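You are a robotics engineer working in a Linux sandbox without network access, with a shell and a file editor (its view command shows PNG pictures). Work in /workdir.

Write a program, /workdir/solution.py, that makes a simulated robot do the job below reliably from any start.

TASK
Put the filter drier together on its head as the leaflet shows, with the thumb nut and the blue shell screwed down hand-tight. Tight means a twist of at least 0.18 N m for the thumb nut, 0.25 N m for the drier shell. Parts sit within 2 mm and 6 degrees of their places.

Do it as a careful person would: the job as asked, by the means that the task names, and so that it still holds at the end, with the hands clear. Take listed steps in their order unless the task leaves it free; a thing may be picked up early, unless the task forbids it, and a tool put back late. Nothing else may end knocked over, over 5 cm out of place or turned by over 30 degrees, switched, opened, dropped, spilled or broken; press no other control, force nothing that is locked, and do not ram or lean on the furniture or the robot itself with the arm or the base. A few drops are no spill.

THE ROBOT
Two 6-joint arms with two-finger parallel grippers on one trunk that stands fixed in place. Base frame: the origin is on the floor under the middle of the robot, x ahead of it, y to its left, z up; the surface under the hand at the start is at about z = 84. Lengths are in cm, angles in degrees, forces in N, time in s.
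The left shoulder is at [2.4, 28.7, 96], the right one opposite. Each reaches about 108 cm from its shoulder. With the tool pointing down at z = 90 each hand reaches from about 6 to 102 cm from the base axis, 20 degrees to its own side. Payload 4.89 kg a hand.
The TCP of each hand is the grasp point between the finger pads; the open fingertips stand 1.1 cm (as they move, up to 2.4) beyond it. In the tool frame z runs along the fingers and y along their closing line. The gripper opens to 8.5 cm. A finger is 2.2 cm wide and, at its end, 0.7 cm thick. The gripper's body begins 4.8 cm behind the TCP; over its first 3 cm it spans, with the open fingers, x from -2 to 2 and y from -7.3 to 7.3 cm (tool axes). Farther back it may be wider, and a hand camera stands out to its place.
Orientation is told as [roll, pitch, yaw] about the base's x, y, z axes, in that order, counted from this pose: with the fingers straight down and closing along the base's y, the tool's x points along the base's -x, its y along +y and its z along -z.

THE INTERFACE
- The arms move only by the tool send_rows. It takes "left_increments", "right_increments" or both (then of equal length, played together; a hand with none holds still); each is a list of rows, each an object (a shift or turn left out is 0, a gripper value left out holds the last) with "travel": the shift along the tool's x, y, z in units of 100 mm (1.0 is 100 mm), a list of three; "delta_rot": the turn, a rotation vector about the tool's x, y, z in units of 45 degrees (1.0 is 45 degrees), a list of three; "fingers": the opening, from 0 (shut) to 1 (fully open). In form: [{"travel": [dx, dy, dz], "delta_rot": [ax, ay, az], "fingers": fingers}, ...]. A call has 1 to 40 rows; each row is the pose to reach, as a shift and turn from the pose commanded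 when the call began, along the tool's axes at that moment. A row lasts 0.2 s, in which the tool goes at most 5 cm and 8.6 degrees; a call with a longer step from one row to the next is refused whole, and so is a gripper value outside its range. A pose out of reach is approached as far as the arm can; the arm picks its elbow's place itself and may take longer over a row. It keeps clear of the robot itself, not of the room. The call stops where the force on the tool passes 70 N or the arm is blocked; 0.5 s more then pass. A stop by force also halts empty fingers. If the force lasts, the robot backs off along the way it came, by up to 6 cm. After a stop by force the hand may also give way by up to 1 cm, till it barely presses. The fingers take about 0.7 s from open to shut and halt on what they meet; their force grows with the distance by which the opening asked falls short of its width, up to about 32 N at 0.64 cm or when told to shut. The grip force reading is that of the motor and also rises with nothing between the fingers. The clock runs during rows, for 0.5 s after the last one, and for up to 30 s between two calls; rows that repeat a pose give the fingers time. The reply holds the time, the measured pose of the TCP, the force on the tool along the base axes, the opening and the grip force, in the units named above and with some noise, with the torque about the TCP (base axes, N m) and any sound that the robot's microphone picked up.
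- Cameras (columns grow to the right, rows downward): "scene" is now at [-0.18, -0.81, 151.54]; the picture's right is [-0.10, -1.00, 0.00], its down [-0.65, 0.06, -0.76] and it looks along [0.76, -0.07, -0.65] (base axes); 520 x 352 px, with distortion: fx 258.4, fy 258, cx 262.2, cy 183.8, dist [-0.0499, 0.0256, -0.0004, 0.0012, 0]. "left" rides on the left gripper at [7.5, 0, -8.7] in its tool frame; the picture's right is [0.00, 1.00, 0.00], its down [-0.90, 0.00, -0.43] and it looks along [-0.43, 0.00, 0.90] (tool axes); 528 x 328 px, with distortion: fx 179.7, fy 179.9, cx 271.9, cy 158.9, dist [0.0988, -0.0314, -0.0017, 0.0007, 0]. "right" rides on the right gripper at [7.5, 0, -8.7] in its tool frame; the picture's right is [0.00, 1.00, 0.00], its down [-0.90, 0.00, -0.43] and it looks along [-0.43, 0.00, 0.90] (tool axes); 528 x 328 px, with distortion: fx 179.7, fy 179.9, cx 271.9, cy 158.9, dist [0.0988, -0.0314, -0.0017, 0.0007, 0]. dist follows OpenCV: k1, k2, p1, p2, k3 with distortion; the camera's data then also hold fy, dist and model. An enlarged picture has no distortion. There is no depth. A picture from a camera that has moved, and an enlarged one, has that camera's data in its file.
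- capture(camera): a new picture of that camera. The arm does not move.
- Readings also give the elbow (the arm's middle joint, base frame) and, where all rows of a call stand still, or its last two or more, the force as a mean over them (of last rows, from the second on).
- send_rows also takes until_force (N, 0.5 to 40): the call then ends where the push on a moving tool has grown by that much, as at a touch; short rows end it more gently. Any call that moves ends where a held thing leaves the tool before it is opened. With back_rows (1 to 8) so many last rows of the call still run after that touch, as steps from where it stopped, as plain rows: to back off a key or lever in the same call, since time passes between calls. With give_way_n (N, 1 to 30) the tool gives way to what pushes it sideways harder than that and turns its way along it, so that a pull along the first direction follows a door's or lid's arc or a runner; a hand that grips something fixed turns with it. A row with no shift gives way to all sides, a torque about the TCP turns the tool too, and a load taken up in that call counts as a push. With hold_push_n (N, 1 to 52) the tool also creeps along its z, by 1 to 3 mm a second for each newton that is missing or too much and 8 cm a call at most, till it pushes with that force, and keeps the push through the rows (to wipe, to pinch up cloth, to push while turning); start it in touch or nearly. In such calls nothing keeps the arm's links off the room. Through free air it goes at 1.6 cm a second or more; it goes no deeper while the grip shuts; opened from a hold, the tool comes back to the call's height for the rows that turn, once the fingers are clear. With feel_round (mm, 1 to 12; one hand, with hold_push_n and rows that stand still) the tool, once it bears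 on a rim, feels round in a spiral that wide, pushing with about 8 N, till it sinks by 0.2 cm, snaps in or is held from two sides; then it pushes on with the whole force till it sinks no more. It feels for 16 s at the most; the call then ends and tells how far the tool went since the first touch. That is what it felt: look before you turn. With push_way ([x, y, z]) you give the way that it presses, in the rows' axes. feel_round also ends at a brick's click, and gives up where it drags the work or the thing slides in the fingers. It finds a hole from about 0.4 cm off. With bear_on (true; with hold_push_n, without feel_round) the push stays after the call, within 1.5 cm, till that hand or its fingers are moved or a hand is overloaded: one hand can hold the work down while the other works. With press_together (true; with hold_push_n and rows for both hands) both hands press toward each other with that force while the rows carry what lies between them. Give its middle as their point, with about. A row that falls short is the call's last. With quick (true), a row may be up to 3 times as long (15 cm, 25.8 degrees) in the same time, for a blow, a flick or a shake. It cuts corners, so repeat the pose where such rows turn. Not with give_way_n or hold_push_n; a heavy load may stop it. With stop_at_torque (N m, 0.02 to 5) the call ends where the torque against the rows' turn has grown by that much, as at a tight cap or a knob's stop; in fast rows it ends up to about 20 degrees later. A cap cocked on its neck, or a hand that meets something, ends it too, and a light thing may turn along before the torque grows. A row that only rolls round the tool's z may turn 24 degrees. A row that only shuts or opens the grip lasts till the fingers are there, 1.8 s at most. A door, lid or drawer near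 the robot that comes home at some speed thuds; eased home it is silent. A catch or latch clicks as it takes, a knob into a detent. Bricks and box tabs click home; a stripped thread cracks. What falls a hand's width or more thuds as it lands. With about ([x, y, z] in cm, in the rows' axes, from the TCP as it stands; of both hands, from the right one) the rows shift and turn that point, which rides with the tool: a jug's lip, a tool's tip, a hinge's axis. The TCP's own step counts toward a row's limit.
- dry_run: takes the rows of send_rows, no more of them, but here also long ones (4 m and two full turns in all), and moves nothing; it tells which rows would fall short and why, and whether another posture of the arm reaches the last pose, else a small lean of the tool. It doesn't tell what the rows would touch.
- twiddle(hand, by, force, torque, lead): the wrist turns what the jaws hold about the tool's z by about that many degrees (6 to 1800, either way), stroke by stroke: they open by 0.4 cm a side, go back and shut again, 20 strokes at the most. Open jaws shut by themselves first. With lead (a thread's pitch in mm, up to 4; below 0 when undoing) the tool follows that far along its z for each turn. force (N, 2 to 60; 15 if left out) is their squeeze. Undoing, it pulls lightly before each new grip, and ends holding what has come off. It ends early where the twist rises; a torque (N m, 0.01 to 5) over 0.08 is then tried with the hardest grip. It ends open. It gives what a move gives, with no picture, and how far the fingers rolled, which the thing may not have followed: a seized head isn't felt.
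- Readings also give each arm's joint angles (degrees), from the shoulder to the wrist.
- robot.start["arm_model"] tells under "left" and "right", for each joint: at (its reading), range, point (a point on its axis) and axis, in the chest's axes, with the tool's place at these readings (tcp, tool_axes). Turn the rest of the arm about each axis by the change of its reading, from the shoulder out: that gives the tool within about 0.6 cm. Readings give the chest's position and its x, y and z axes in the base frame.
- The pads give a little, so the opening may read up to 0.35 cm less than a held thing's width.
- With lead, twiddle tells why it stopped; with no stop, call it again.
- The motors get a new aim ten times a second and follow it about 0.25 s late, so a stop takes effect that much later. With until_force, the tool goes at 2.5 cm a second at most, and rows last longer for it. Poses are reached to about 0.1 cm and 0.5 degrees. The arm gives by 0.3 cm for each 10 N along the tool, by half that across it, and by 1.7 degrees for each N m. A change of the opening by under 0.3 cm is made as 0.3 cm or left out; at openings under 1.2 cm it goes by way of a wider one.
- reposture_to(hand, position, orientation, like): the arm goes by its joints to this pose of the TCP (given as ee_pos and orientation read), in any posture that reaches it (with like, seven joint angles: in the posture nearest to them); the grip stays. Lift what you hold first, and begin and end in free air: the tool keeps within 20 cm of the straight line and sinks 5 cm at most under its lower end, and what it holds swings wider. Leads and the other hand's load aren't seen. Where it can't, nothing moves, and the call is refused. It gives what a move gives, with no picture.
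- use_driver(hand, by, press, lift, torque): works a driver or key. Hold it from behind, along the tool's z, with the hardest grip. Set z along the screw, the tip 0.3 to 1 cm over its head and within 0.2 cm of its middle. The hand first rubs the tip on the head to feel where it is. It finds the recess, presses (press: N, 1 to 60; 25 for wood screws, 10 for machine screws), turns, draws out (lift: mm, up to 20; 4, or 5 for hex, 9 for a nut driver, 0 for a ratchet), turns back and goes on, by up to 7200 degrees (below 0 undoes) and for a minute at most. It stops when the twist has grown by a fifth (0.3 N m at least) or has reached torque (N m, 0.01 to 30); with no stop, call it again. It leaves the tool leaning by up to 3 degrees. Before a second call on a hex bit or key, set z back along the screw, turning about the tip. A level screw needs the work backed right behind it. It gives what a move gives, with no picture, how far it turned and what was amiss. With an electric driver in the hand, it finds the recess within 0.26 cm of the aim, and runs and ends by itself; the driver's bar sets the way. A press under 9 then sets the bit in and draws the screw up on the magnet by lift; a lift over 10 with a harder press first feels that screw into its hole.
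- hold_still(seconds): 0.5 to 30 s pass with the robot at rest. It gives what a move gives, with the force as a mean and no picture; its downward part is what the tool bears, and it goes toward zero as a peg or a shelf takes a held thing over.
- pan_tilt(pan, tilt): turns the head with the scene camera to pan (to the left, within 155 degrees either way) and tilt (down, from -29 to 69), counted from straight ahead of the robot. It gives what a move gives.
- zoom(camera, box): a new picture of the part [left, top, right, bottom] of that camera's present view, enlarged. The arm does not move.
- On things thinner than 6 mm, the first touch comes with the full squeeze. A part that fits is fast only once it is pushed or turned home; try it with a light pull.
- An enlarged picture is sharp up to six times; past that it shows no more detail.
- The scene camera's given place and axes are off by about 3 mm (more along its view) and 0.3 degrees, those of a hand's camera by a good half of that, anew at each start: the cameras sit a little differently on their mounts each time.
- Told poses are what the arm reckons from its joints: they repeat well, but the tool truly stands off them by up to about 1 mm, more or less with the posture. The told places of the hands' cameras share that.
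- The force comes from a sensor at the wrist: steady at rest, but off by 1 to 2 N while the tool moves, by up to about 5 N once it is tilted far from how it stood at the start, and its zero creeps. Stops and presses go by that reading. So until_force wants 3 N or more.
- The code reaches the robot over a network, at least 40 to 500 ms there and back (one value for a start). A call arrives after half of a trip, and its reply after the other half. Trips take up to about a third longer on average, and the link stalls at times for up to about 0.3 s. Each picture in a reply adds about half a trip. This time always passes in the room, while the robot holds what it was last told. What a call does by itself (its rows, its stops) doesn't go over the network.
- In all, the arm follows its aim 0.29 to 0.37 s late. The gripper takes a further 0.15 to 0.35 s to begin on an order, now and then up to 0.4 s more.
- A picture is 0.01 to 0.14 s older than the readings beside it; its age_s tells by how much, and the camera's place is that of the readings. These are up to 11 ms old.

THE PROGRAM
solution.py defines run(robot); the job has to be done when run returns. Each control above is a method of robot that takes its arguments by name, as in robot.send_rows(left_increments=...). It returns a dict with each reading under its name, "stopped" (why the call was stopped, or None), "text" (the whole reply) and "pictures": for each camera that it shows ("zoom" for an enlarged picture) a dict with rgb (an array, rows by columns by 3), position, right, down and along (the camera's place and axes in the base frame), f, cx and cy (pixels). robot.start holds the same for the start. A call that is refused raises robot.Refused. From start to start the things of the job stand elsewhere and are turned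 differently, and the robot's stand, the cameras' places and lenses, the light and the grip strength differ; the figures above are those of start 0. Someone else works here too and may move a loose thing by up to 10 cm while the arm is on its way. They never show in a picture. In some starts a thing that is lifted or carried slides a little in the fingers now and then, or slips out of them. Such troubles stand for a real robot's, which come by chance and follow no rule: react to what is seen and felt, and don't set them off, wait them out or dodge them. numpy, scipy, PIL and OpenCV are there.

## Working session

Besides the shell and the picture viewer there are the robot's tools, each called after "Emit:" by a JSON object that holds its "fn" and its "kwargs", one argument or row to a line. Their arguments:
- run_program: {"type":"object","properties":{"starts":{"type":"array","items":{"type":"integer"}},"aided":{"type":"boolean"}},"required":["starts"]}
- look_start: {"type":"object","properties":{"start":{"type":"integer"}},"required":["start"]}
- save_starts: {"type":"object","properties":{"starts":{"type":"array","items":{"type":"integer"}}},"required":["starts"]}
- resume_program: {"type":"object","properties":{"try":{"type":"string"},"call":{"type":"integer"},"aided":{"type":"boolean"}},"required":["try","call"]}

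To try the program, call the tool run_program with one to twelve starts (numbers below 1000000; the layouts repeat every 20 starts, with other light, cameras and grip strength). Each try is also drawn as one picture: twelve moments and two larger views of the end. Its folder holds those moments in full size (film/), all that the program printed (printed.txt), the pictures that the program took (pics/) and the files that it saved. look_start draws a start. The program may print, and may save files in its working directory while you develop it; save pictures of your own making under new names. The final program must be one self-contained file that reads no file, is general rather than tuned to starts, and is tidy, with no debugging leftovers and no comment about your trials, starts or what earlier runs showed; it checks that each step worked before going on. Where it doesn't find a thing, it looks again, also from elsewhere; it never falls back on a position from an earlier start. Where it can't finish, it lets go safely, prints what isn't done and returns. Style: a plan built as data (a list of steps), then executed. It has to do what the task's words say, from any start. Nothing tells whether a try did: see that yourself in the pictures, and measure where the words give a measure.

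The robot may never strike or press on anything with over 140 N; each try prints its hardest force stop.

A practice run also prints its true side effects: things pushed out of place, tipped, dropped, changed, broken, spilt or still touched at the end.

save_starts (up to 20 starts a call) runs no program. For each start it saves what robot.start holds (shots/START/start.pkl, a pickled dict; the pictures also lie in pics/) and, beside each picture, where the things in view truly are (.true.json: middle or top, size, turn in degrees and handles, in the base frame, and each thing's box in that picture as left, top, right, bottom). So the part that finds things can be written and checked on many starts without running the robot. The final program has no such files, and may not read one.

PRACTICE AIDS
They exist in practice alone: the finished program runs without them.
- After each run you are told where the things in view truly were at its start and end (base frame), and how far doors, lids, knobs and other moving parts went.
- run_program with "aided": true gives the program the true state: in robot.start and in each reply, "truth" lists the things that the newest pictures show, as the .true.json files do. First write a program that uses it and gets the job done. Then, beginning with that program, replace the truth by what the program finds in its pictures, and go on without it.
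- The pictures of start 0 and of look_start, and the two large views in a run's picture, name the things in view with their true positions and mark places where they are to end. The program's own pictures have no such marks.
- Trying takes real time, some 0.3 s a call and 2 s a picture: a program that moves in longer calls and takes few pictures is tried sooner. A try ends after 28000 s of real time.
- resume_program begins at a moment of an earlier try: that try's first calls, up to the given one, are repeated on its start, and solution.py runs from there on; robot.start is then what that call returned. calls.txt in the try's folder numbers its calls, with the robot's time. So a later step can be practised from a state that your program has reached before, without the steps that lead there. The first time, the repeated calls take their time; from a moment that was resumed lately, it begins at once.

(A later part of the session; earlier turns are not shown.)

Emit:
{"fn": "run_program", "kwargs": {
  "starts": [6],
  "aided": true
}}

```text
start 6: the program ran to its end; ended at 686 s after 370 calls; force stops 0; side effects: none; picture: runs/017_start6/film.png
truly, at the start (base frame, cm): sealing ring middle [61.0, 6.0, 85.7], turned -90.0 degrees; strainer middle [51.7, -2.5, 84.6], turned -78.0 degrees; desiccant core middle [60.1, -16.8, 87.0], turned -170.0 degrees; thumb nut middle [77.1, -16.9, 84.7], turned 13.0 degrees; drier shell middle [72.5, -29.2, 86.9], turned -56.0 degrees; left carton flap middle [86.3, -47.5, 108.1], turned to 100.0 degrees (shut 0.0, open 190.0); vice jaw middle [51.0, 31.0, 91.0], slid to 0.0 (shut 0.0, open 8.0); vice screw bar middle [43.5, 31.0, 88.6], turned to 0.0 degrees (shut 0.0, open 200.0); back carton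 flap middle [103.1, -42.3, 108.1], turned to 104.0 degrees (shut 0.0, open 190.0)
truly, at the end (base frame, cm): sealing ring middle [70.0, -8.0, 87.8], turned -17.0 degrees; strainer middle [70.0, -8.0, 89.6], turned -154.0 degrees; desiccant core middle [70.1, -8.0, 93.2], turned -153.0 degrees; thumb nut middle [77.1, -16.9, 84.7], turned 13.0 degrees; drier shell middle [72.5, -29.2, 86.9], turned -56.0 degrees; leaflet middle [100.6, -10.2, 97.3], turned -75.0 degrees; left carton flap middle [86.3, -47.5, 108.1], turned to 100.0 degrees (shut 0.0, open 190.0); vice jaw middle [51.0, 31.0, 91.0], slid to 0.0 (shut 0.0, open 8.0)
truly, parts that move: left carton flap turns from 0 (shut) to 190 (open) degrees: 100 at the start, 100 to 100 on the way, 100 at the end; vice jaw slides from 0 (shut) to 80 (open) mm: 0 at the start, 0 to 0 on the way, 0 at the end; vice screw bar turns from 0 (shut) to 200 (open) degrees: 0 at the start, 0 to 0 on the way, 0 at the end; back carton flap turns from 0 (shut) to 190 (open) degrees: 104 at the start, 104 to 104 on the way, 104 at the end
```

```bash
cd /workdir && grep -v "pick_out\|: done\|look_for\|calibrate\|plan_grasp.*tilt 28" runs/017_start6/detail.txt | sed 's/ az [-0-9]*//; s/ yaw [-0-9.]*//; s/ t=[0-9]*//' | cut -c1-200
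```

```text
== TRIAL stand bias 0
43-44 look_at r ring: [61.    6.03 85.7 ] tilt 0 sc 0.91 | err [0.   0.03 0.  ] tilt 0
52-53 look_in_hand r: [61.    5.95 89.82] tilt 0 sc 0.91 | err [-0.    0.05  0.02] tilt 3 open 0.67
55-56 look_in_hand r: [60.94  5.93 89.89] tilt 0 sc 0.89 | err [-0.06 -0.07  0.09] tilt 3 open 0.67
      [58] send_rows: stopped in row 20 (right hand): the force on the tool changed by as much as
60-68 find ring: [61.32  6.12 85.7 ] tilt 0 sc 0.89 | err [0.12 0.02 0.  ] tilt 0
== TRIAL stand bias 0.25
70-71 look_at r ring: [61.21  6.1  85.7 ] tilt 0 sc 0.89 | err [0.01 0.   0.  ] tilt 0
79-80 look_in_hand r: [61.26  6.18 89.76] tilt 0 sc 0.83 | err [ 0.06 -0.02 -0.04] tilt 9 open 0.67
82-83 look_in_hand r: [61.19  6.23 89.84] tilt 0 sc 0.84 | err [-0.01 -0.07 -0.06] tilt 9 open 0.67
      [85] send_rows: stopped in row 20 (right hand): the force on the tool changed by as much as
87-95 find ring: [61.31  6.   85.7 ] tilt 0 sc 0.89 | err [0.11 0.   0.  ] tilt 0
== TRIAL stand bias -0.25
97-98 look_at r ring: [61.22  6.02 85.7 ] tilt 0 sc 0.91 | err [ 0.02  0.02 -0.  ] tilt 0
104-105 look_in_hand r: [61.11  5.93 89.87] tilt 0 sc 0.73 | err [-0.09 -0.27  0.17] tilt 2 open 0.64
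107-108 look_in_hand r: [61.03  5.97 89.96] tilt 0 sc 0.83 | err [-0.17 -0.23  0.26] tilt 2 open 0.64
      [110] send_rows: stopped in row 20 (right hand): the force on the tool changed by as much as
112-120 find ring: [61.32  6.22 85.7 ] tilt 0 sc 0.89 | err [0.12 0.02 0.  ] tilt 0
== TRIAL stand bias 0.15
122-123 look_at r ring: [61.21  6.21 85.7 ] tilt 0 sc 0.90 | err [ 0.01  0.01 -0.  ] tilt 0
131-132 look_in_hand r: [61.22  6.2  89.77] tilt 0 sc 0.82 | err [ 0.02 -0.1  -0.13] tilt 6 open 0.67
134-135 look_in_hand r: [61.2   6.27 89.86] tilt 0 sc 0.83 | err [-0.   -0.03 -0.04] tilt 6 open 0.67
      [137] send_rows: stopped in row 21 (right hand): the force on the tool changed by as much as
139-147 find ring: [56.03 -8.93 84.2 ] tilt 0 sc 0.90 | err [0.03 0.07 0.  ] tilt 0
== TRIAL flat 0
147-147 plan_grasp ring: left tilt 0 cost 2.7
149-150 look_at l ring: [56.  -9.  84.2] tilt 0 sc 0.93 | err [-0.  0. -0.] tilt 0
158-159 look_in_hand l: [56.04 -9.02 88.18] tilt 0 sc 0.90 | err [ 0.04 -0.02 -0.02] tilt 1 open 0.64
161-162 look_in_hand l: [56.05 -9.02 88.14] tilt 0 sc 0.90 | err [-0.05 -0.02 -0.06] tilt 1 open 0.64
      [164] send_rows: stopped in row 24 (left hand): the force on the tool changed by as much as 
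166-174 find ring: [56.14 -8.91 84.2 ] tilt 0 sc 0.90 | err [0.04 0.09 0.  ] tilt 0
== TRIAL flat 1
174-174 plan_grasp ring: left tilt 0 cost 2.7
176-177 look_at l ring: [56.07 -9.   84.2 ] tilt 0 sc 0.93 | err [-0.03 -0.   -0.  ] tilt 0
185-186 look_in_hand l: [56.12 -9.03 88.07] tilt 0 sc 0.90 | err [ 0.02 -0.03 -0.03] tilt 0 open 0.64
188-189 look_in_hand l: [56.08 -9.05 88.12] tilt 0 sc 0.90 | err [-0.02 -0.05  0.02] tilt 0 open 0.64
193-201 find ring: [56.02 -8.92 84.2 ] tilt 0 sc 0.90 | err [0.02 0.08 0.  ] tilt 0
== TRIAL flat 2
201-201 plan_grasp ring: left tilt 0 cost 2.7
203-204 look_at l ring: [56.01 -9.03 84.2 ] tilt 0 sc 0.93 | err [ 0.01 -0.03 -0.  ] tilt 0
212-213 look_in_hand l: [55.97 -9.05 88.08] tilt 0 sc 0.90 | err [-0.03 -0.05 -0.02] tilt 0 open 0.64
215-216 look_in_hand l: [56.01 -9.03 88.11] tilt 0 sc 0.90 | err [ 0.01 -0.03  0.01] tilt 0 open 0.64
      [218] send_rows: stopped in row 24 (left hand): the force on the tool changed by as much as 
220-228 find ring: [56.01 -8.95 84.2 ] tilt 0 sc 0.90 | err [0.01 0.05 0.  ] tilt 0
== TRIAL flat 3
228-228 plan_grasp ring: left tilt 0 cost 2.7
230-231 look_at l ring: [55.99 -9.07 84.2 ] tilt 0 sc 0.93 | err [-0.01 -0.07  0.  ] tilt 0
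237-238 look_in_hand l: [55.98 -9.09 88.19] tilt 0 sc 0.91 | err [-0.02  0.01 -0.01] tilt 0 open 0.64
240-241 look_in_hand l: [55.97 -9.13 88.13] tilt 0 sc 0.90 | err [-0.03 -0.03 -0.07] tilt 0 open 0.64
      [243] send_rows: stopped in row 21 (left hand): the force on the tool changed by as much as 
245-253 find ring: [61.17  6.11 85.7 ] tilt 0 sc 0.89 | err [0.07 0.01 0.  ] tilt 0
253-260 find ring: [61.17  6.11 85.7 ] tilt 0 sc 0.89 | err [0.07 0.01 0.  ] tilt 0
260-266 measure_freely ring: [61.1   6.05 85.69] tilt 0 sc 0.92 | err [ 0.   -0.05 -0.01] tilt 0
270-271 look_at r ring: [61.12  6.12 85.7 ] tilt 0 sc 0.91 | err [ 0.02  0.02 -0.  ] tilt 0
279-280 look_in_hand r: [61.14  6.17 89.73] tilt 0 sc 0.91 | err [0.04 0.07 0.03] tilt 1 open 0.67
281-282 look_in_hand r: [ 70.04  -8.07 100.09] tilt 0 sc 0.88 | err [ 0.04  0.13 -0.01] tilt 2 open 0.67
285-288 sink r: True z 89.39 end 89.55 xy [ 0.09 -0.02] F [ 0.9 -0.8 -0.4] M [0.13 0.14 0.05]
290-293 inspect ring: [70.01 -7.95 87.73] tilt 1 sc 0.68 | err [ 0.01  0.05 -0.07] tilt 0
293-301 find strainer: [51.78 -2.44 84.6 ] tilt 0 sc 0.88 | err [0.08 0.06 0.  ] tilt 0
301-301 plan_grasp strainer: right tilt 20 cost 0.7
303-304 look_at r strainer: [51.7  -2.55 84.61] tilt 0 sc 0.92 | err [-0.   -0.05  0.01] tilt 0
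312-313 look_in_hand r: [51.62 -2.45 88.63] tilt 0 sc 0.73 | err [-0.08  0.05  0.03] tilt 0 open 4.19
314-315 look_in_hand r: [ 70.01  -8.12 100.44] tilt 0 sc 0.86 | err [0.01 0.08 0.04] tilt 0 open 4.19
== free [ 0.9 -0.2 -0.7] [0.04 0.09 0.03]
   in 97.4197917147759 [-5.2  0.1  0.2] [-0.03  0.22  0.02]
      [321] send_rows: stopped in row 13 (right hand): the force on the tool changed by as much as
   give None stopped in row 13 (right hand): the force on the tool changed by as much as was asked; the commanded pose now lies on the row's line, as far along as the tool got z 91.6597774563027 end 9
== free [ 0.8  0.  -0.3] [0.   0.12 0.02]
   in 97.49729864093695 [-3.3  0.3  0.2] [-0.05  0.11  0.  ]
   give 2 None z 91.64854199238451 end 91.29030673888204 xy [ 0.07 -0.01] [-3.4 -0.4  1.5] [-0.02  0.18  0.02] turn [ 0.  -0.1  0. ]
328-331 inspect strainer: [69.93 -8.02 89.74] tilt 0 sc 0.84 | err [-0.07 -0.02  0.14] tilt 0
331-339 find core: [ 54.62 -12.87  87.  ] tilt 0 sc 0.67 | err [-0.08  0.13  0.  ] tilt 0
339-339 plan_grasp core: left tilt 0 cost 0.0
341-342 look_at l core: [ 54.62 -12.94  87.  ] tilt 0 sc 0.77 | err [-0.08  0.06 -0.  ] tilt 0
350-351 look_in_hand l: [ 54.63 -12.89  91.04] tilt 0 sc 0.84 | err [-0.07  0.01  0.04] tilt 0 open 4.16
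352-353 look_in_hand l: [ 69.97  -8.03 103.27] tilt 1 sc 0.79 | err [-0.03 -0.03 -0.03] tilt 0 open 4.16
== free [ 0.1 -0.8 -0.2] [0.09 0.02 0.  ]
   in 99.89742768552355 [-2.6 -2.   0.1] [-0.01  0.15 -0.02]
      [358] send_rows: stopped in row 8 (left hand): the force on the tool changed by as much as w
   give None stopped in row 8 (left hand): the force on the tool changed by as much as was asked; the commanded pose now lies on the row's line, as far along as the tool got z 97.23737189705292 end 93
== free [ 0.  -0.7 -0.6] [0.09 0.01 0.  ]
   in 99.88742013309646 [-1.1 -1.  -0.3] [0.06 0.04 0.  ]
      [365] send_rows: stopped in row 9 (left hand): the force on the tool changed by as much as w
   give 2 stopped in row 9 (left hand): the force on the tool changed by as much as was asked; the commanded pose now lies on the row's line, as far along as the tool got z 96.54745991477458 end 93.2 
367-370 inspect core: [69.97 -7.93 93.35] tilt 0 sc 0.71 | err [-0.13  0.07  0.15] tilt 0
calls 370 cpu 110
```

```bash
cd /workdir && ls && wc -l src/*.py && cat build.py ed.py dev_log.py
```

```text
build.py
dev_aided.py
dev_log.py
dlog.py
ed.py
lib0.py
meas0.py
mont.py
pics
runs
shots
solution.py
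src
src_old_aided
start0
t_a.py
t_cal.py
t_cal2.py
t_cal3.py
t_crop.py
t_dim.py
t_dim2.py
t_glob.py
t_kin.py
t_lay.py
t_loc.py
t_mask.py
t_mc.py
t_neg.py
t_rob.py
v
x_ring.py
  207 src/a_base.py
  112 src/b_view.py
  192 src/c_arm.py
   75 src/d1_outline.py
  165 src/d2_fit.py
  116 src/d3_find.py
  293 src/e_plan.py
   46 src/f1_move.py
  214 src/f2_look.py
  200 src/f3_job.py
   53 src/h_run.py
 1673 total
import sys,glob
s=''.join(open(f).read() for f in sorted(glob.glob('/workdir/src/*.py')))
for f in sys.argv[1:]: s+=open(f).read()
open('/workdir/solution.py','w').write(s);compile(s,'solution.py','exec');print(len(s.split('\n')),'lines')
def sub(f,a,b):
    f='/workdir/src/'+f if '/' not in f else f
    s=open(f).read();assert s.count(a)==1,(f,s.count(a),a);open(f,'w').write(s.replace(a,b))
def between(f,a,b,new):
    f='/workdir/src/'+f if '/' not in f else f
    s=open(f).read();assert s.count(a)==1,(f,s.count(a),a);i=s.index(a);j=s.index(b,i) if b else len(s);open(f,'w').write(s[:i]+new+s[j:])


# ======== development overlay: logs pictures, estimates and (if aided) the truth; the program itself does not use it
import pickle as _pickle, time as _time
_LOG=[];_TRUTH={};_JOB=[];_STACK=[]
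_F=open('detail.txt','w')
def _p(*a): print(*a,file=_F,flush=True)
class _Spy:
    def __init__(s,robot): s._r=robot;s.start=robot.start;s.Refused=robot.Refused;s.n=0;s.time=0;s._t(robot.start)
    def _t(s,rep):
        t=rep.get('truth') or []
        t=t if isinstance(t,list) else t.get('things',[])
        s.fresh={x['name']:x for x in t};_TRUTH.update(s.fresh)
    def __getattr__(s,k):
        def call(**kw):
            rep=getattr(s._r,k)(**kw);s.n+=1;s.time=rep.get('time',s.time)
            if rep.get('pictures') and 'camera' in kw:
                s._t(rep);j=_JOB[0]
                for name,p in rep['pictures'].items():
                    cam=j.scene if kw['camera']=='scene' else j.cameras[j.arms[kw['camera']=='right']]
                    _LOG.append(dict(n=s.n,tag='/'.join(_STACK),cam=kw['camera'],kind=k,png=cv2.imencode('.png',p['rgb'])[1],meta={a:b for a,b in p.items() if a!='rgb'},truth=dict(_TRUTH),fresh=list(s.fresh),mount=cam.mount.copy(),
                      spots={q.name:(x.centre,x.axis) for q,x in j.room.spots.items()},rods={a.side:r for a,r in j.rods.items()},
                      arms={a.side:(a.pose.p,a.pose.R,a.opening,a.held and (a.held.part.name,a.held.centre,a.held.axis)) for a in j.arms}))
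            elif rep.get('stopped') or 'heard' in rep['text'] or 'feel_round' in kw or k=='twiddle':
                _p(f'      [{s.n} t={s.time:.0f}] {k}:',(rep.get('stopped') or '')[:400 if 'feel_round' in kw else 75],*[l[:250] for l in rep['text'].split('\n') if not l.startswith(('left','right','chest','head ','time','stopped'))])
            return rep
        return call
def _short(x): return x.name.split()[-1] if isinstance(x,Part) else _short(x.part) if isinstance(x,(Spot,Sight)) else x.side[0] if isinstance(x,Arm) else ''
def _spot(x):
    if x is None: return 'None'
    t=_TRUTH.get(x.part.name);s=f'{x.centre} tilt {angle_between(x.axis,UP):.0f} az {bearing(x.axis):.0f} sc {x.score:.2f}'
    return s+(f' | err {x.centre-t["centre"]} tilt {t["tilt"]} yaw {t["yaw"]}' if t else '')
def _wrap(owner,name,show=None):
    f=getattr(owner,name)
    def g(s,*a,**k):
        _STACK.append(' '.join([name]+[x for x in map(_short,a) if x]));n0=s.robot.n
        try:
            r=f(s,*a,**k)
            if show: _p(f'{n0}-{s.robot.n} t={s.robot.time:.0f}',_STACK[-1]+':',show(s,r,*a))
            return r
        except Setback as e:
            if not hasattr(e,'said'): e.said=1;_p(f'{n0}-{s.robot.n} t={s.robot.time:.0f}',_STACK[-1],'!!',e)
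            raise
        finally: _STACK.pop()
    setattr(owner,name,g)
_S=lambda s,r,*a:_spot(r)
for _n in ('look_for_head','look_at','measure_freely','tell_ends','inspect','find'): _wrap(Job,_n,_S)
_wrap(Job,'pick_out',lambda s,r,sight,*a:_spot(r) if r.score<SURE[r.part]+.03 or len(s.rods)==0 or r.part in s.disturbed else f'{r.score:.2f}')
_wrap(Job,'calibrate',lambda s,r:f'{[(a.side,p,s.cameras[a].mount) for a,p in s.rods.items()]} scene {s.scene.mount[:3]}')
_wrap(Job,'look_in_hand',lambda s,r,arm:_spot(arm.held.out_of(arm.pose))+f' open {arm.opening}')
_wrap(Job,'plan_grasp',lambda s,r,*a:f'{r[0].side} tilt {angle_between(r[1].pose.R[:,2],-UP):.0f} cost {r[1].cost:.1f}')
_wrap(Job,'sink',lambda s,r,arm,end:f'{r} z {s.held_height(arm):.2f} end {end:.2f} xy {(arm.pose.point(arm.held.centre)-s.rods[arm])[:2]} F {arm.force} M {arm.moment}')
_wrap(Job,'feel_in',lambda s,r,arm,end:f'{r} z {s.held_height(arm):.2f} xy {(arm.pose.point(arm.held.centre)-s.rods[arm])[:2]}')
for _n in ('press_ring','put_down','put_on','screw_down','recover','pick_up'): _wrap(Job,_n,lambda s,r,*a:'done')
_wrap(Job,'survey')
_ms=hollowness
def hollowness(sight,shell):
    r=_ms(sight,shell);_p(f'   hollowness az {bearing(shell.axis):.0f}: {r:.2f}');return r
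_init=Job.__init__
def _init2(s,robot): _init(s,robot);_JOB[:]=[s]
Job.__init__=_init2
_run=run
def run(robot):
    np.set_printoptions(suppress=True,precision=2,linewidth=200);t0=_time.process_time();spy=_Spy(robot)
    try: (globals().get('_dev') or _run)(spy)
    except Exception:
        import traceback;print(traceback.format_exc()[-900:])
    finally:
        _pickle.dump(dict(log=_LOG,head=_JOB[0].room.spots.get(HEAD) and _JOB[0].room.head),open('log.pkl','wb'));_p('calls',spy.n,'cpu',round(_time.process_time()-t0))
```

```bash
cd /workdir && cat src/a_base.py src/b_view.py src/c_arm.py
```

```text
"""Assembles the filter drier on its head, in the leaflet's order.

Sealing ring, strainer, desiccant core, thumb nut, shell; nut and shell are screwed down
hand-tight. Things are found by fitting their known shapes to camera pictures. Grasps and
paths are chosen against a simple model of the arms and the bench. Units: cm, degrees, N.
"""
from copy import copy
from dataclasses import dataclass
from functools import lru_cache, partial
from itertools import product
from operator import attrgetter

import cv2
import numpy as np
from scipy.optimize import least_squares
from scipy.spatial import cKDTree
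from scipy.spatial.transform import Rotation
from scipy.stats import qmc

# ---------------------------------------------------------------- the kit

BENCH = 84.0
PLATE_TOP, PLATE_HALF = BENCH + 0.8, (5.0, 6.0)
SHOULDER_TOP, SHOULDER_RADIUS = BENCH + 3.6, 3.3
BOSS_TOP, BOSS_RADIUS = BENCH + 5.0, 2.4
PORT_CIRCLE, PORT_RADIUS = 1.407, 0.28       # the six holes in the boss
ROD_TOP, ROD_RADIUS = BENCH + 13.9, 0.4
STAND_TOP, STAND_HALF = BENCH + 0.3, 3.6    # the stand that the ring lies on
RAIL_TOP, RAIL_SIDES = BENCH + 1.5, (0.9, 1.5)


@dataclass(frozen=True)
class Part:
    name: str
    radius: float
    height: float
    bore: float = 0.0       # radius of its hole
    width: float = 0.0      # opening of the jaws that hold it
    rest: float = 0.0       # height of its middle once it is put on the head
    home: float = 0.0       # height of its middle when it is fitted
    pitch: float = 0.0      # of its thread, mm
    tight: float = 0.0      # least twist that counts as tight, N m


RING = Part("sealing ring", 2.89, 0.4, 2.5, 0.62, BENCH + 3.8, BENCH + 3.8)
STRAINER = Part("strainer", 2.115, 1.2, 0.48, 4.27, BENCH + 5.6, BENCH + 5.6)
CORE = Part("desiccant core", 2.08, 6.0, 0.465, 4.15, BENCH + 9.2, BENCH + 9.2)
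NUT = Part("thumb nut", 1.275, 1.3, 0.405, 2.58, BENCH + 13.6, BENCH + 12.85, 1.25, 0.18)
SHELL = Part("drier shell", 2.875, 10.9, 2.45, 5.76, BENCH + 10.0, BENCH + 9.45, 2.0, 0.25)
PARTS = (RING, STRAINER, CORE, NUT, SHELL)
HEAD = Part("head", 7.0, 0.0)       # these two stay put; their axis is the level way they face
STAND = Part("ring stand", 5.0, 0.0)
PORT = Part("hole in the boss", PORT_RADIUS, 0.0)
RING_CORD = 0.2
SHELL_WALL, SHELL_COLLAR, SHELL_DOME = 2.79, 2.0, 0.6


class Setback(Exception):
    """A step went wrong in a way that another attempt may put right."""


# ---------------------------------------------------------------- geometry

UP = np.array([0.0, 0.0, 1.0])
FINGERS_DOWN = np.diag([-1.0, 1.0, -1.0])
norm = np.linalg.norm


def unit(v):
    return v / np.maximum(norm(v, axis=-1, keepdims=True), 1e-9)


def turn(axis, degrees):
    return Rotation.from_rotvec(unit(np.asarray(axis, float)) * degrees, degrees=True).as_matrix()


def rotation_vector(matrix):
    return Rotation.from_matrix(matrix).as_rotvec(degrees=True)


def angle_between(a, b):
    return np.degrees(np.arccos(np.clip(a @ b, -1, 1)))


def heading(degrees):
    a = np.radians(degrees)
    return np.stack([np.cos(a), np.sin(a), np.zeros_like(a)], -1)


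def bearing(v):
    return np.degrees(np.arctan2(v[1], v[0]))


def at_height(point, z):
    return np.array([point[0], point[1], z], float)


def across(axis):
    """Two unit vectors square to the axis and to each other."""
    u = unit(np.cross(axis, UP if abs(axis[2]) < 0.7 else [0.0, 1.0, 0.0]))
    return u, np.cross(axis, u)


def spokes(axis, count):
    """Unit vectors spread evenly round the axis."""
    u, v = across(axis)
    a = np.arange(count)[:, None] * 2 * np.pi / count
    return np.cos(a) * u + np.sin(a) * v


def swing(a, b):
    """The shortest turn that takes direction a to direction b."""
    pivot = np.cross(a, b)
    return turn(pivot if norm(pivot) > 1e-6 else across(a)[0], angle_between(a, b))


def tool_axes(yaw, tilt=0.0):
    """Tool pointing down, then tilted about its closing line (positive lifts the camera)."""
    return turn(UP, yaw) @ turn([0, 1, 0], tilt) @ FINGERS_DOWN


@dataclass
class Pose:
    p: np.ndarray
    R: np.ndarray

    def point(self, local):
        return self.p + np.asarray(local) @ self.R.T

    def shifted(self, shift):
        return Pose(self.p + shift, self.R)

    def backed(self, distance):
        return self.shifted(-distance * self.R[:, 2])

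    def blend(self, other, share):
        spin = Rotation.from_rotvec(share * rotation_vector(self.R.T @ other.R), degrees=True)
        return Pose(self.p + share * (other.p - self.p), self.R @ spin.as_matrix())


@dataclass
class Spot:
    """Where a part is. The shell's axis runs from its mouth to its dome."""
    part: Part
    centre: np.ndarray
    axis: np.ndarray
    score: float = 0.0

    @property
    def lying(self):
        return abs(self.axis[2]) < 0.6

    def into(self, pose):
        return Spot(self.part, (self.centre - pose.p) @ pose.R, self.axis @ pose.R, self.score)

    def out_of(self, pose):
        return Spot(self.part, pose.point(self.centre), pose.R @ self.axis, self.score)

    def flipped(self):
        return Spot(self.part, self.centre, -self.axis, self.score)

    def resembles(self, other, within):
        return (self.part is other.part and norm(self.centre - other.centre) < within
                and abs(self.axis @ other.axis) > 0.97)

    def drums(self):
        """The cylinders (centre, axis, radius, height) that make up its bulk."""
        if self.part is not HEAD:
            return [] if self.part in (RING, STAND) else [(self.centre, self.axis, self.part.radius, self.part.height)]
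        return [(at_height(self.centre, (foot + top) / 2), UP, radius, top - foot) for radius, foot, top in (
            (SHOULDER_RADIUS, PLATE_TOP, SHOULDER_TOP), (BOSS_RADIUS, SHOULDER_TOP, BOSS_TOP),
            (ROD_RADIUS, BOSS_TOP, ROD_TOP))]

    def surface(self, spacing=0.5):
        points, yaw = [drum(*shape, spacing) for shape in self.drums()], bearing(self.axis)
        if self.part is RING:
            points += [self.centre + RING.radius * spokes(self.axis, int(18 / spacing))]
        elif self.part is HEAD:
            points += [slab(at_height(self.centre, PLATE_TOP + 0.3), yaw, PLATE_HALF),
                       drum(at_height(self.centre, BENCH + 2.2), heading(yaw + 90), 1.1, 12.6)]
        elif self.part is STAND:
            points += [slab(at_height(self.centre, RAIL_TOP), yaw, (STAND_HALF + 0.3, RAIL_SIDES[1])),
                       slab(at_height(self.centre, STAND_TOP), yaw, (STAND_HALF, STAND_HALF))]
        return np.vstack(points)

    def spheres(self):
        """Its bulk as spheres (x, y, z, radius)."""
        points = [drum(centre, axis, max(radius - 0.4, 0), height - 0.8, 0.7)
                  for centre, axis, radius, height in self.drums()]
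        return np.insert(np.vstack(points + [np.zeros((0, 3))]), 3, 0.5, axis=1)


def drum(centre, axis, radius, height, spacing=0.5):
    """Points over the surface of a cylinder."""
    def count(length):
        return int(np.ceil(length / spacing)) + 1
    levels = np.linspace(-height / 2, height / 2, count(height))
    circles = [(radius, level) for level in levels]
    circles += product(np.linspace(0, radius, count(radius))[:-1], levels[[0, -1]])
    return np.vstack([centre + level * axis + r * spokes(axis, count(2 * np.pi * r))
                      for r, level in circles])


def slab(centre, yaw, half, spacing=0.5):
    """Points over a level rectangle."""
    x, y = (np.linspace(-h, h, int(2 * h / spacing) + 2) for h in half)
    return centre + np.array([(a, b, 0.0) for a, b in product(x, y)]) @ turn(UP, yaw).T


# ---------------------------------------------------------------- pictures

class View:
    """A picture with its camera."""

    def __init__(self, picture):
        self.place = np.array(picture["position"], float)
        self.axes = np.array([picture["right"], picture["down"], picture["along"]], float).T
        self.focal = np.array([picture["f"], picture.get("fy") or picture["f"]])
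        self.middle = np.array([picture["cx"], picture["cy"]])
        self.dist = picture.get("dist")
        self.rgb = np.asarray(picture["rgb"], np.float32)

    @property
    def size(self):
        return np.array(self.rgb.shape[1::-1])

    def remounted(self, mount):
        """The same picture, its camera shifted and turned along and about its own axes."""
        view = copy(self)
        view.place = self.place + self.axes @ mount[:3]
        view.axes = self.axes @ Rotation.from_rotvec(mount[3:], degrees=True).as_matrix()
        return view

    def project(self, points):
        local = (points - self.place) @ self.axes
        xy = local[..., :2] / np.maximum(local[..., 2:], 1e-3)
        if self.dist is not None:
            k1, k2, p1, p2, k3 = self.dist
            x, y = xy[..., 0], xy[..., 1]
            r2 = np.minimum(x * x + y * y, 3.0)
            gain = 1 + r2 * (k1 + r2 * (k2 + r2 * k3))
            xy = np.stack([x * gain + 2 * p1 * x * y + p2 * (r2 + 2 * x * x),
                           y * gain + 2 * p2 * x * y + p1 * (r2 + 2 * y * y)], -1)
        return self.middle + self.focal * xy

    def scale(self, point):
        """Pixels to the centimetre at a point."""
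        return self.focal[0] / max((point - self.place) @ self.axes[:, 2], 1e-3)

    def shows(self, pixels, border=1):
        return np.all((pixels >= border) & (pixels < self.size - 1 - border), -1)

    @staticmethod
    def sample(pixels, image):
        flat = np.asarray(pixels, np.float32).reshape(-1, 2)
        rows = np.pad(flat, ((0, -len(flat) % 256), (0, 0))).reshape(-1, 256, 2)
        values = cv2.remap(image, rows, None, cv2.INTER_LINEAR, borderMode=cv2.BORDER_REPLICATE)
        return values.reshape(-1, *image.shape[2:])[:len(flat)].reshape(pixels.shape[:-1] + image.shape[2:])


def stitched(tiles):
    """One picture from enlarged ones that were all taken from the same place."""
    view = copy(tiles[len(tiles) // 2])
    low = np.min([-tile.middle / tile.focal for tile in tiles], 0)
    high = np.max([(tile.size - tile.middle) / tile.focal for tile in tiles], 0)
    view.middle = -low * view.focal
    view.rgb = np.zeros((*((high - low) * view.focal).astype(int)[::-1], 3), np.float32)
    for tile in tiles:
        gain = view.focal / tile.focal
        cv2.warpAffine(tile.rgb, np.c_[np.diag(gain), view.middle - gain * tile.middle], tuple(view.size),
                       view.rgb, borderMode=cv2.BORDER_TRANSPARENT)
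    return view


class Camera:
    """The head's camera, or the one on an arm's gripper."""

    def __init__(self, robot, arm=None):
        self.robot, self.arm = robot, arm
        self.name = arm.side if arm else "scene"
        self.mount = np.zeros(6)
        self.last = View(robot.start["pictures"][self.name])
        if arm:
            self.seat = Pose((self.last.place - arm.pose.p) @ arm.pose.R, arm.pose.R.T @ self.last.axes)

    def capture(self):
        self.last = View(self.robot.capture(camera=self.name)["pictures"][self.name])
        return self.last.remounted(self.mount)

    def _enlarge(self, low, high):
        box = [int(round(value)) for value in (*low, *high)]
        return View(self.robot.zoom(camera=self.name, box=box)["pictures"]["zoom"]).remounted(self.mount)

    def _bounds(self, points):
        if self.arm:
            self.last.place, self.last.axes = self.arm.pose.point(self.seat.p), self.arm.pose.R @ self.seat.R
        pixels = self.last.project(points)
        pixels = pixels[self.last.shows(pixels)]
        if not len(pixels):
            raise Setback(f"the place to look at lies outside the {self.name} camera's view")
        return pixels.min(0), pixels.max(0)

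    def close_up(self, spot, margin):
        """An enlarged picture of a part and what lies within `margin` of it."""
        part, size = spot.part, self.last.size
        low, high = self._bounds(drum(spot.centre, spot.axis, part.radius + margin, part.height + margin, 1.0))
        half = np.clip(np.max((high - low) / size), 1 / 6, 1) * size / 2
        middle = np.clip((low + high) / 2, half, size - half)
        return self._enlarge(middle - half, middle + half)

    def panorama(self, points, scale=12.0):
        """A picture of all the points, with about `scale` pixels to the centimetre."""
        low, high = self._bounds(points)
        size = self.last.size
        span = size / np.clip(scale / self.last.scale(points.mean(0)), 1, 6)
        counts = np.ceil(np.maximum(high - low - span, 0) / (0.92 * span)).astype(int) + 1
        starts = [np.linspace(a, max(b - s, a), n) for a, b, s, n in zip(low, high, span, counts)]
        corners = np.minimum(list(product(*starts)), size - span)
        return stitched([self._enlarge(corner, corner + span) for corner in corners])


# ---------------------------------------------------------------- the arms

FULL_OPENING = 8.5
PALM = 4.8                                  # behind the TCP
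CAMERA_PLACE = np.array([7.5, 0.0, -8.7])   # in the tool's frame


def fingertip(opening):
    """How far the fingertips stand beyond the TCP; the linkage carries them on an arc."""
    return np.sqrt(5.75 ** 2 - (opening / 2 - 0.55) ** 2) - 3.3


def beads(start, end, radius):
    """A rod as a string of spheres (x, y, z, radius)."""
    count = int(norm(np.subtract(end, start)) / (0.9 * radius)) + 2
    return np.c_[np.linspace(start, end, count), np.full(count, radius)]


@lru_cache
def finger_spheres(opening):
    tip, y = fingertip(opening), opening / 2
    rods = [beads([x, s * (y + 0.4), tip - 0.4], [x, s * (y + 0.4), tip - 3.5], 0.4)
            for s, x in product((-1, 1), (-0.7, 0, 0.7))]
    rods += [beads([x, s * (y + 0.7), tip - 1.7], [x, s * (y + 1.0), tip - 3.7], 0.55)
             for s, x in product((-1, 1), (-0.55, 0.55))]
    return np.vstack(rods)


@lru_cache
def gripper_spheres(opening):
    """Linkage, body, camera and connector, without the fingertips."""
    tip, y = fingertip(opening), opening / 2
    rods = [beads([0, 0, -11.5], [0, 0, -20], 4.2), beads([4.5, 0, -12], [7.8, 0, -10], 1.0),
            beads([7.9, 0, -9.4], [8.2, 0, -10.1], 1.8), beads([-5, 0, -9], [-5, 0, -11], 2.2),
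            beads([0, -2, -6.9], [0, 2, -6.9], 2.1), beads([0, -2, -9], [0, 2, -9], 2.9)]
    for s, x in product((-1, 1), (-1, 1)):
        knuckle = [0.6 * x, s * (y + 2.3), tip - 5.1]
        elbow = [0.6 * x, s * (5.4 + 0.25 * y), tip - 9.3 - 0.2 * y]
        rods += [beads([0.6 * x, s * (y + 0.9), tip - 4.3], knuckle, 0.8), beads(knuckle, elbow, 0.85),
                 beads([1.2 * x, s * (y + 0.8), tip - 4.5], [1.2 * x, s * 1.3, -7.6], 0.8)]
    return np.vstack(rods)


def hand_spheres(opening):
    return np.vstack([finger_spheres(opening), gripper_spheres(opening)])


def placed(pose, spheres):
    return np.c_[pose.point(spheres[:, :3]), spheres[:, 3]]


class Linkage:
    """Kinematics of one arm, elbow up. The left arm is the right one's mirror image."""
    JOINTS = [0, 1, 3, 4, 5, 6]

    def __init__(self, start, side):
        model = start["arm_model"][side]
        point, axis = np.array(model["point"]), np.array(model["axis"])
        self.mirror = np.array([1.0, -1.0 if side == "left" else 1.0, 1.0])
        self.base = (np.array(start["chest position"]) + point[0]) * self.mirror
        self.upper = norm(np.cross(point[3] - point[1], axis[1]))
        self.fore = norm(np.cross(point[4] - point[3], axis[1]))
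        self.offset = abs((point[5] - point[0]) @ axis[1])
        self.wrist = abs((point[6] - point[5]) @ axis[5])
        self.tool = abs((np.array(model["tcp"]) - point[5]) @ axis[6])
        self.low, self.high = np.array(model["range"])[self.JOINTS].T
        self.low[[2, 4]] = 10, 15           # keep off the stretched elbow and the straight wrist
        self.high[4] = 165

    def _mirrored(self, pose):
        return Pose(pose.p * self.mirror, pose.R * np.outer(self.mirror, self.mirror))

    def chain(self, q):
        """The tool's pose and the links as spheres."""
        pitch = q[1] + q[2] - q[3]
        out, side = heading(q[0]), heading(q[0] + 90)

        def link(angle, length):
            return length * (np.sin(np.radians(angle)) * out + np.cos(np.radians(angle)) * UP)
        elbow = self.base + link(q[1], self.upper)
        first = elbow + link(q[1] + q[2], self.fore)
        second = first + self.offset * side
        ahead = link(pitch + 90, 1.0)
        third = second + self.wrist * ahead
        R = (Rotation.from_euler("ZYX", [q[0], pitch, 90 - q[4]], degrees=True).as_matrix()
             @ turn(UP, -q[5]) @ FINGERS_DOWN)
        spheres = np.vstack([beads(elbow, first, 4.8), beads(first - 1.5 * side, second, 5.0),
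                             beads(second - 2.5 * ahead, third, 4.8),
                             beads(third - 2.5 * R[:, 2], third + 3 * R[:, 2], 4.8)])
        spheres[:, :3] *= self.mirror
        return self._mirrored(Pose(third + self.tool * R[:, 2], R)), spheres

    def solve(self, pose, margin=4.0):
        """Joint angles for a pose, or None where it is out of reach."""
        pose = self._mirrored(pose)
        x, y, z = pose.p - self.tool * pose.R[:, 2] - self.base
        if np.hypot(x, y) < self.offset + 10:
            return None
        swivel = bearing([x, y]) - np.degrees(np.arcsin(self.offset / np.hypot(x, y)))
        M = turn(UP, -swivel) @ pose.R @ FINGERS_DOWN
        pitch, lean, roll = np.degrees([np.arctan2(M[0, 2], M[2, 2]), np.arcsin(np.clip(-M[1, 2], -1, 1)),
                                        np.arctan2(M[1, 0], M[1, 1])])
        reach = np.sqrt(x * x + y * y - self.offset ** 2) - self.wrist * np.cos(np.radians(pitch))
        rise = z + self.wrist * np.sin(np.radians(pitch))
        cosine = (reach ** 2 + rise ** 2 - self.upper ** 2 - self.fore ** 2) / (2 * self.upper * self.fore)
        if abs(cosine) > 1:
            return None
        bend = np.arccos(cosine)
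        shoulder = np.degrees(np.arctan2(reach, rise) - np.arctan2(self.fore * np.sin(bend),
                                                                   self.upper + self.fore * cosine))
        q = np.array([swivel, shoulder, np.degrees(bend), shoulder + np.degrees(bend) - pitch, 90 - lean, -roll])
        return q if np.all((q > self.low + margin) & (q < self.high - margin)) else None

    def strain(self, q):
        """Zero in a comfortable posture, growing toward the ends of the joints' ranges."""
        room = np.minimum(q - self.low, self.high - q)
        return float(np.sum(np.clip(1 - room / 25, 0, 1) ** 2))


class Arm:
    """One arm with its gripper: keeps the readings and turns poses into rows."""
    MAX_ROWS = 40

    def __init__(self, robot, side):
        self.robot, self.side = robot, side
        self.linkage = Linkage(robot.start, side)
        self.held = None                    # the part in the jaws, in the tool's frame
        self._read(robot.start)
        self.aim = self.pose                # what the arm was last told

    def _read(self, reply):
        def get(name):
            return np.array(reply[f"{self.side}_{name}"], float)
        axes = Rotation.from_euler("xyz", get("orientation"), degrees=True).as_matrix() @ FINGERS_DOWN
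        self.pose = Pose(get("ee_pos"), axes)
        self.joints = get("joint angles")[Linkage.JOINTS]
        self.opening = float(get("opening"))
        self.force, self.moment = get("wrist_force"), get("moment")
        self.reply = reply
        return reply["stopped"]

    def _send(self, rows, **options):
        return self._read(self.robot.send_rows(**{f"{self.side}_increments": rows}, **options))

    def play(self, poses, **options):
        """Goes through the poses, one to a row. Returns why it was stopped, or None."""
        while poses:
            start, rows = self.aim, []
            for pose in poses[:self.MAX_ROWS]:
                spin = rotation_vector(start.R.T @ pose.R)
                if norm(spin) > 150:
                    break
                rows.append({"travel": list((pose.p - start.p) @ start.R / 10), "delta_rot": list(spin / 45)})
            self.aim, poses = poses[len(rows) - 1], poses[len(rows):]
            stopped = self._send(rows, **options)
            if stopped or options.keys() & {"hold_push_n", "give_way_n"} or norm(self.aim.p - self.pose.p) > 1.0:
                straight = norm(rotation_vector(self.aim.R.T @ self.pose.R)) < 1.0
                self.aim = Pose(self.pose.p, self.aim.R if straight else self.pose.R)
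                return stopped
        return None

    def line(self, goal, step=1.5, **options):
        """A straight move of `step` cm to a row."""
        spin = norm(rotation_vector(self.aim.R.T @ goal.R))
        count = int(max(norm(goal.p - self.aim.p) / step, spin / 5)) + 1
        poses = [self.aim.blend(goal, k / count) for k in range(1, count + 1)]
        return self.play(poses + [goal], **options)

    def settle(self, goal, point=(0.0, 0.0, 0.0)):
        """Brings a point of the tool as near to where the goal puts it as the arm can be told."""
        self.line(goal, 1.0)
        for _ in range(2):
            miss = goal.point(point) - self.pose.point(point)
            if norm(miss) < 0.04 or norm(miss) > 0.6:
                break
            self.line(self.aim.shifted(miss))

    def grip(self, opening):
        self._send([{"fingers": float(np.clip(opening / FULL_OPENING, 0, 1))}])

    def holds(self, part):
        return abs(self.opening - part.width) < (0.3 if part is RING else 0.35)

    def rest(self, seconds=0.5):
        self._read(self.robot.hold_still(seconds=seconds))

    def twiddle(self, **options):
        stopped = self._read(self.robot.twiddle(hand=self.side, **options))
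        self.aim = self.pose
        return stopped
```

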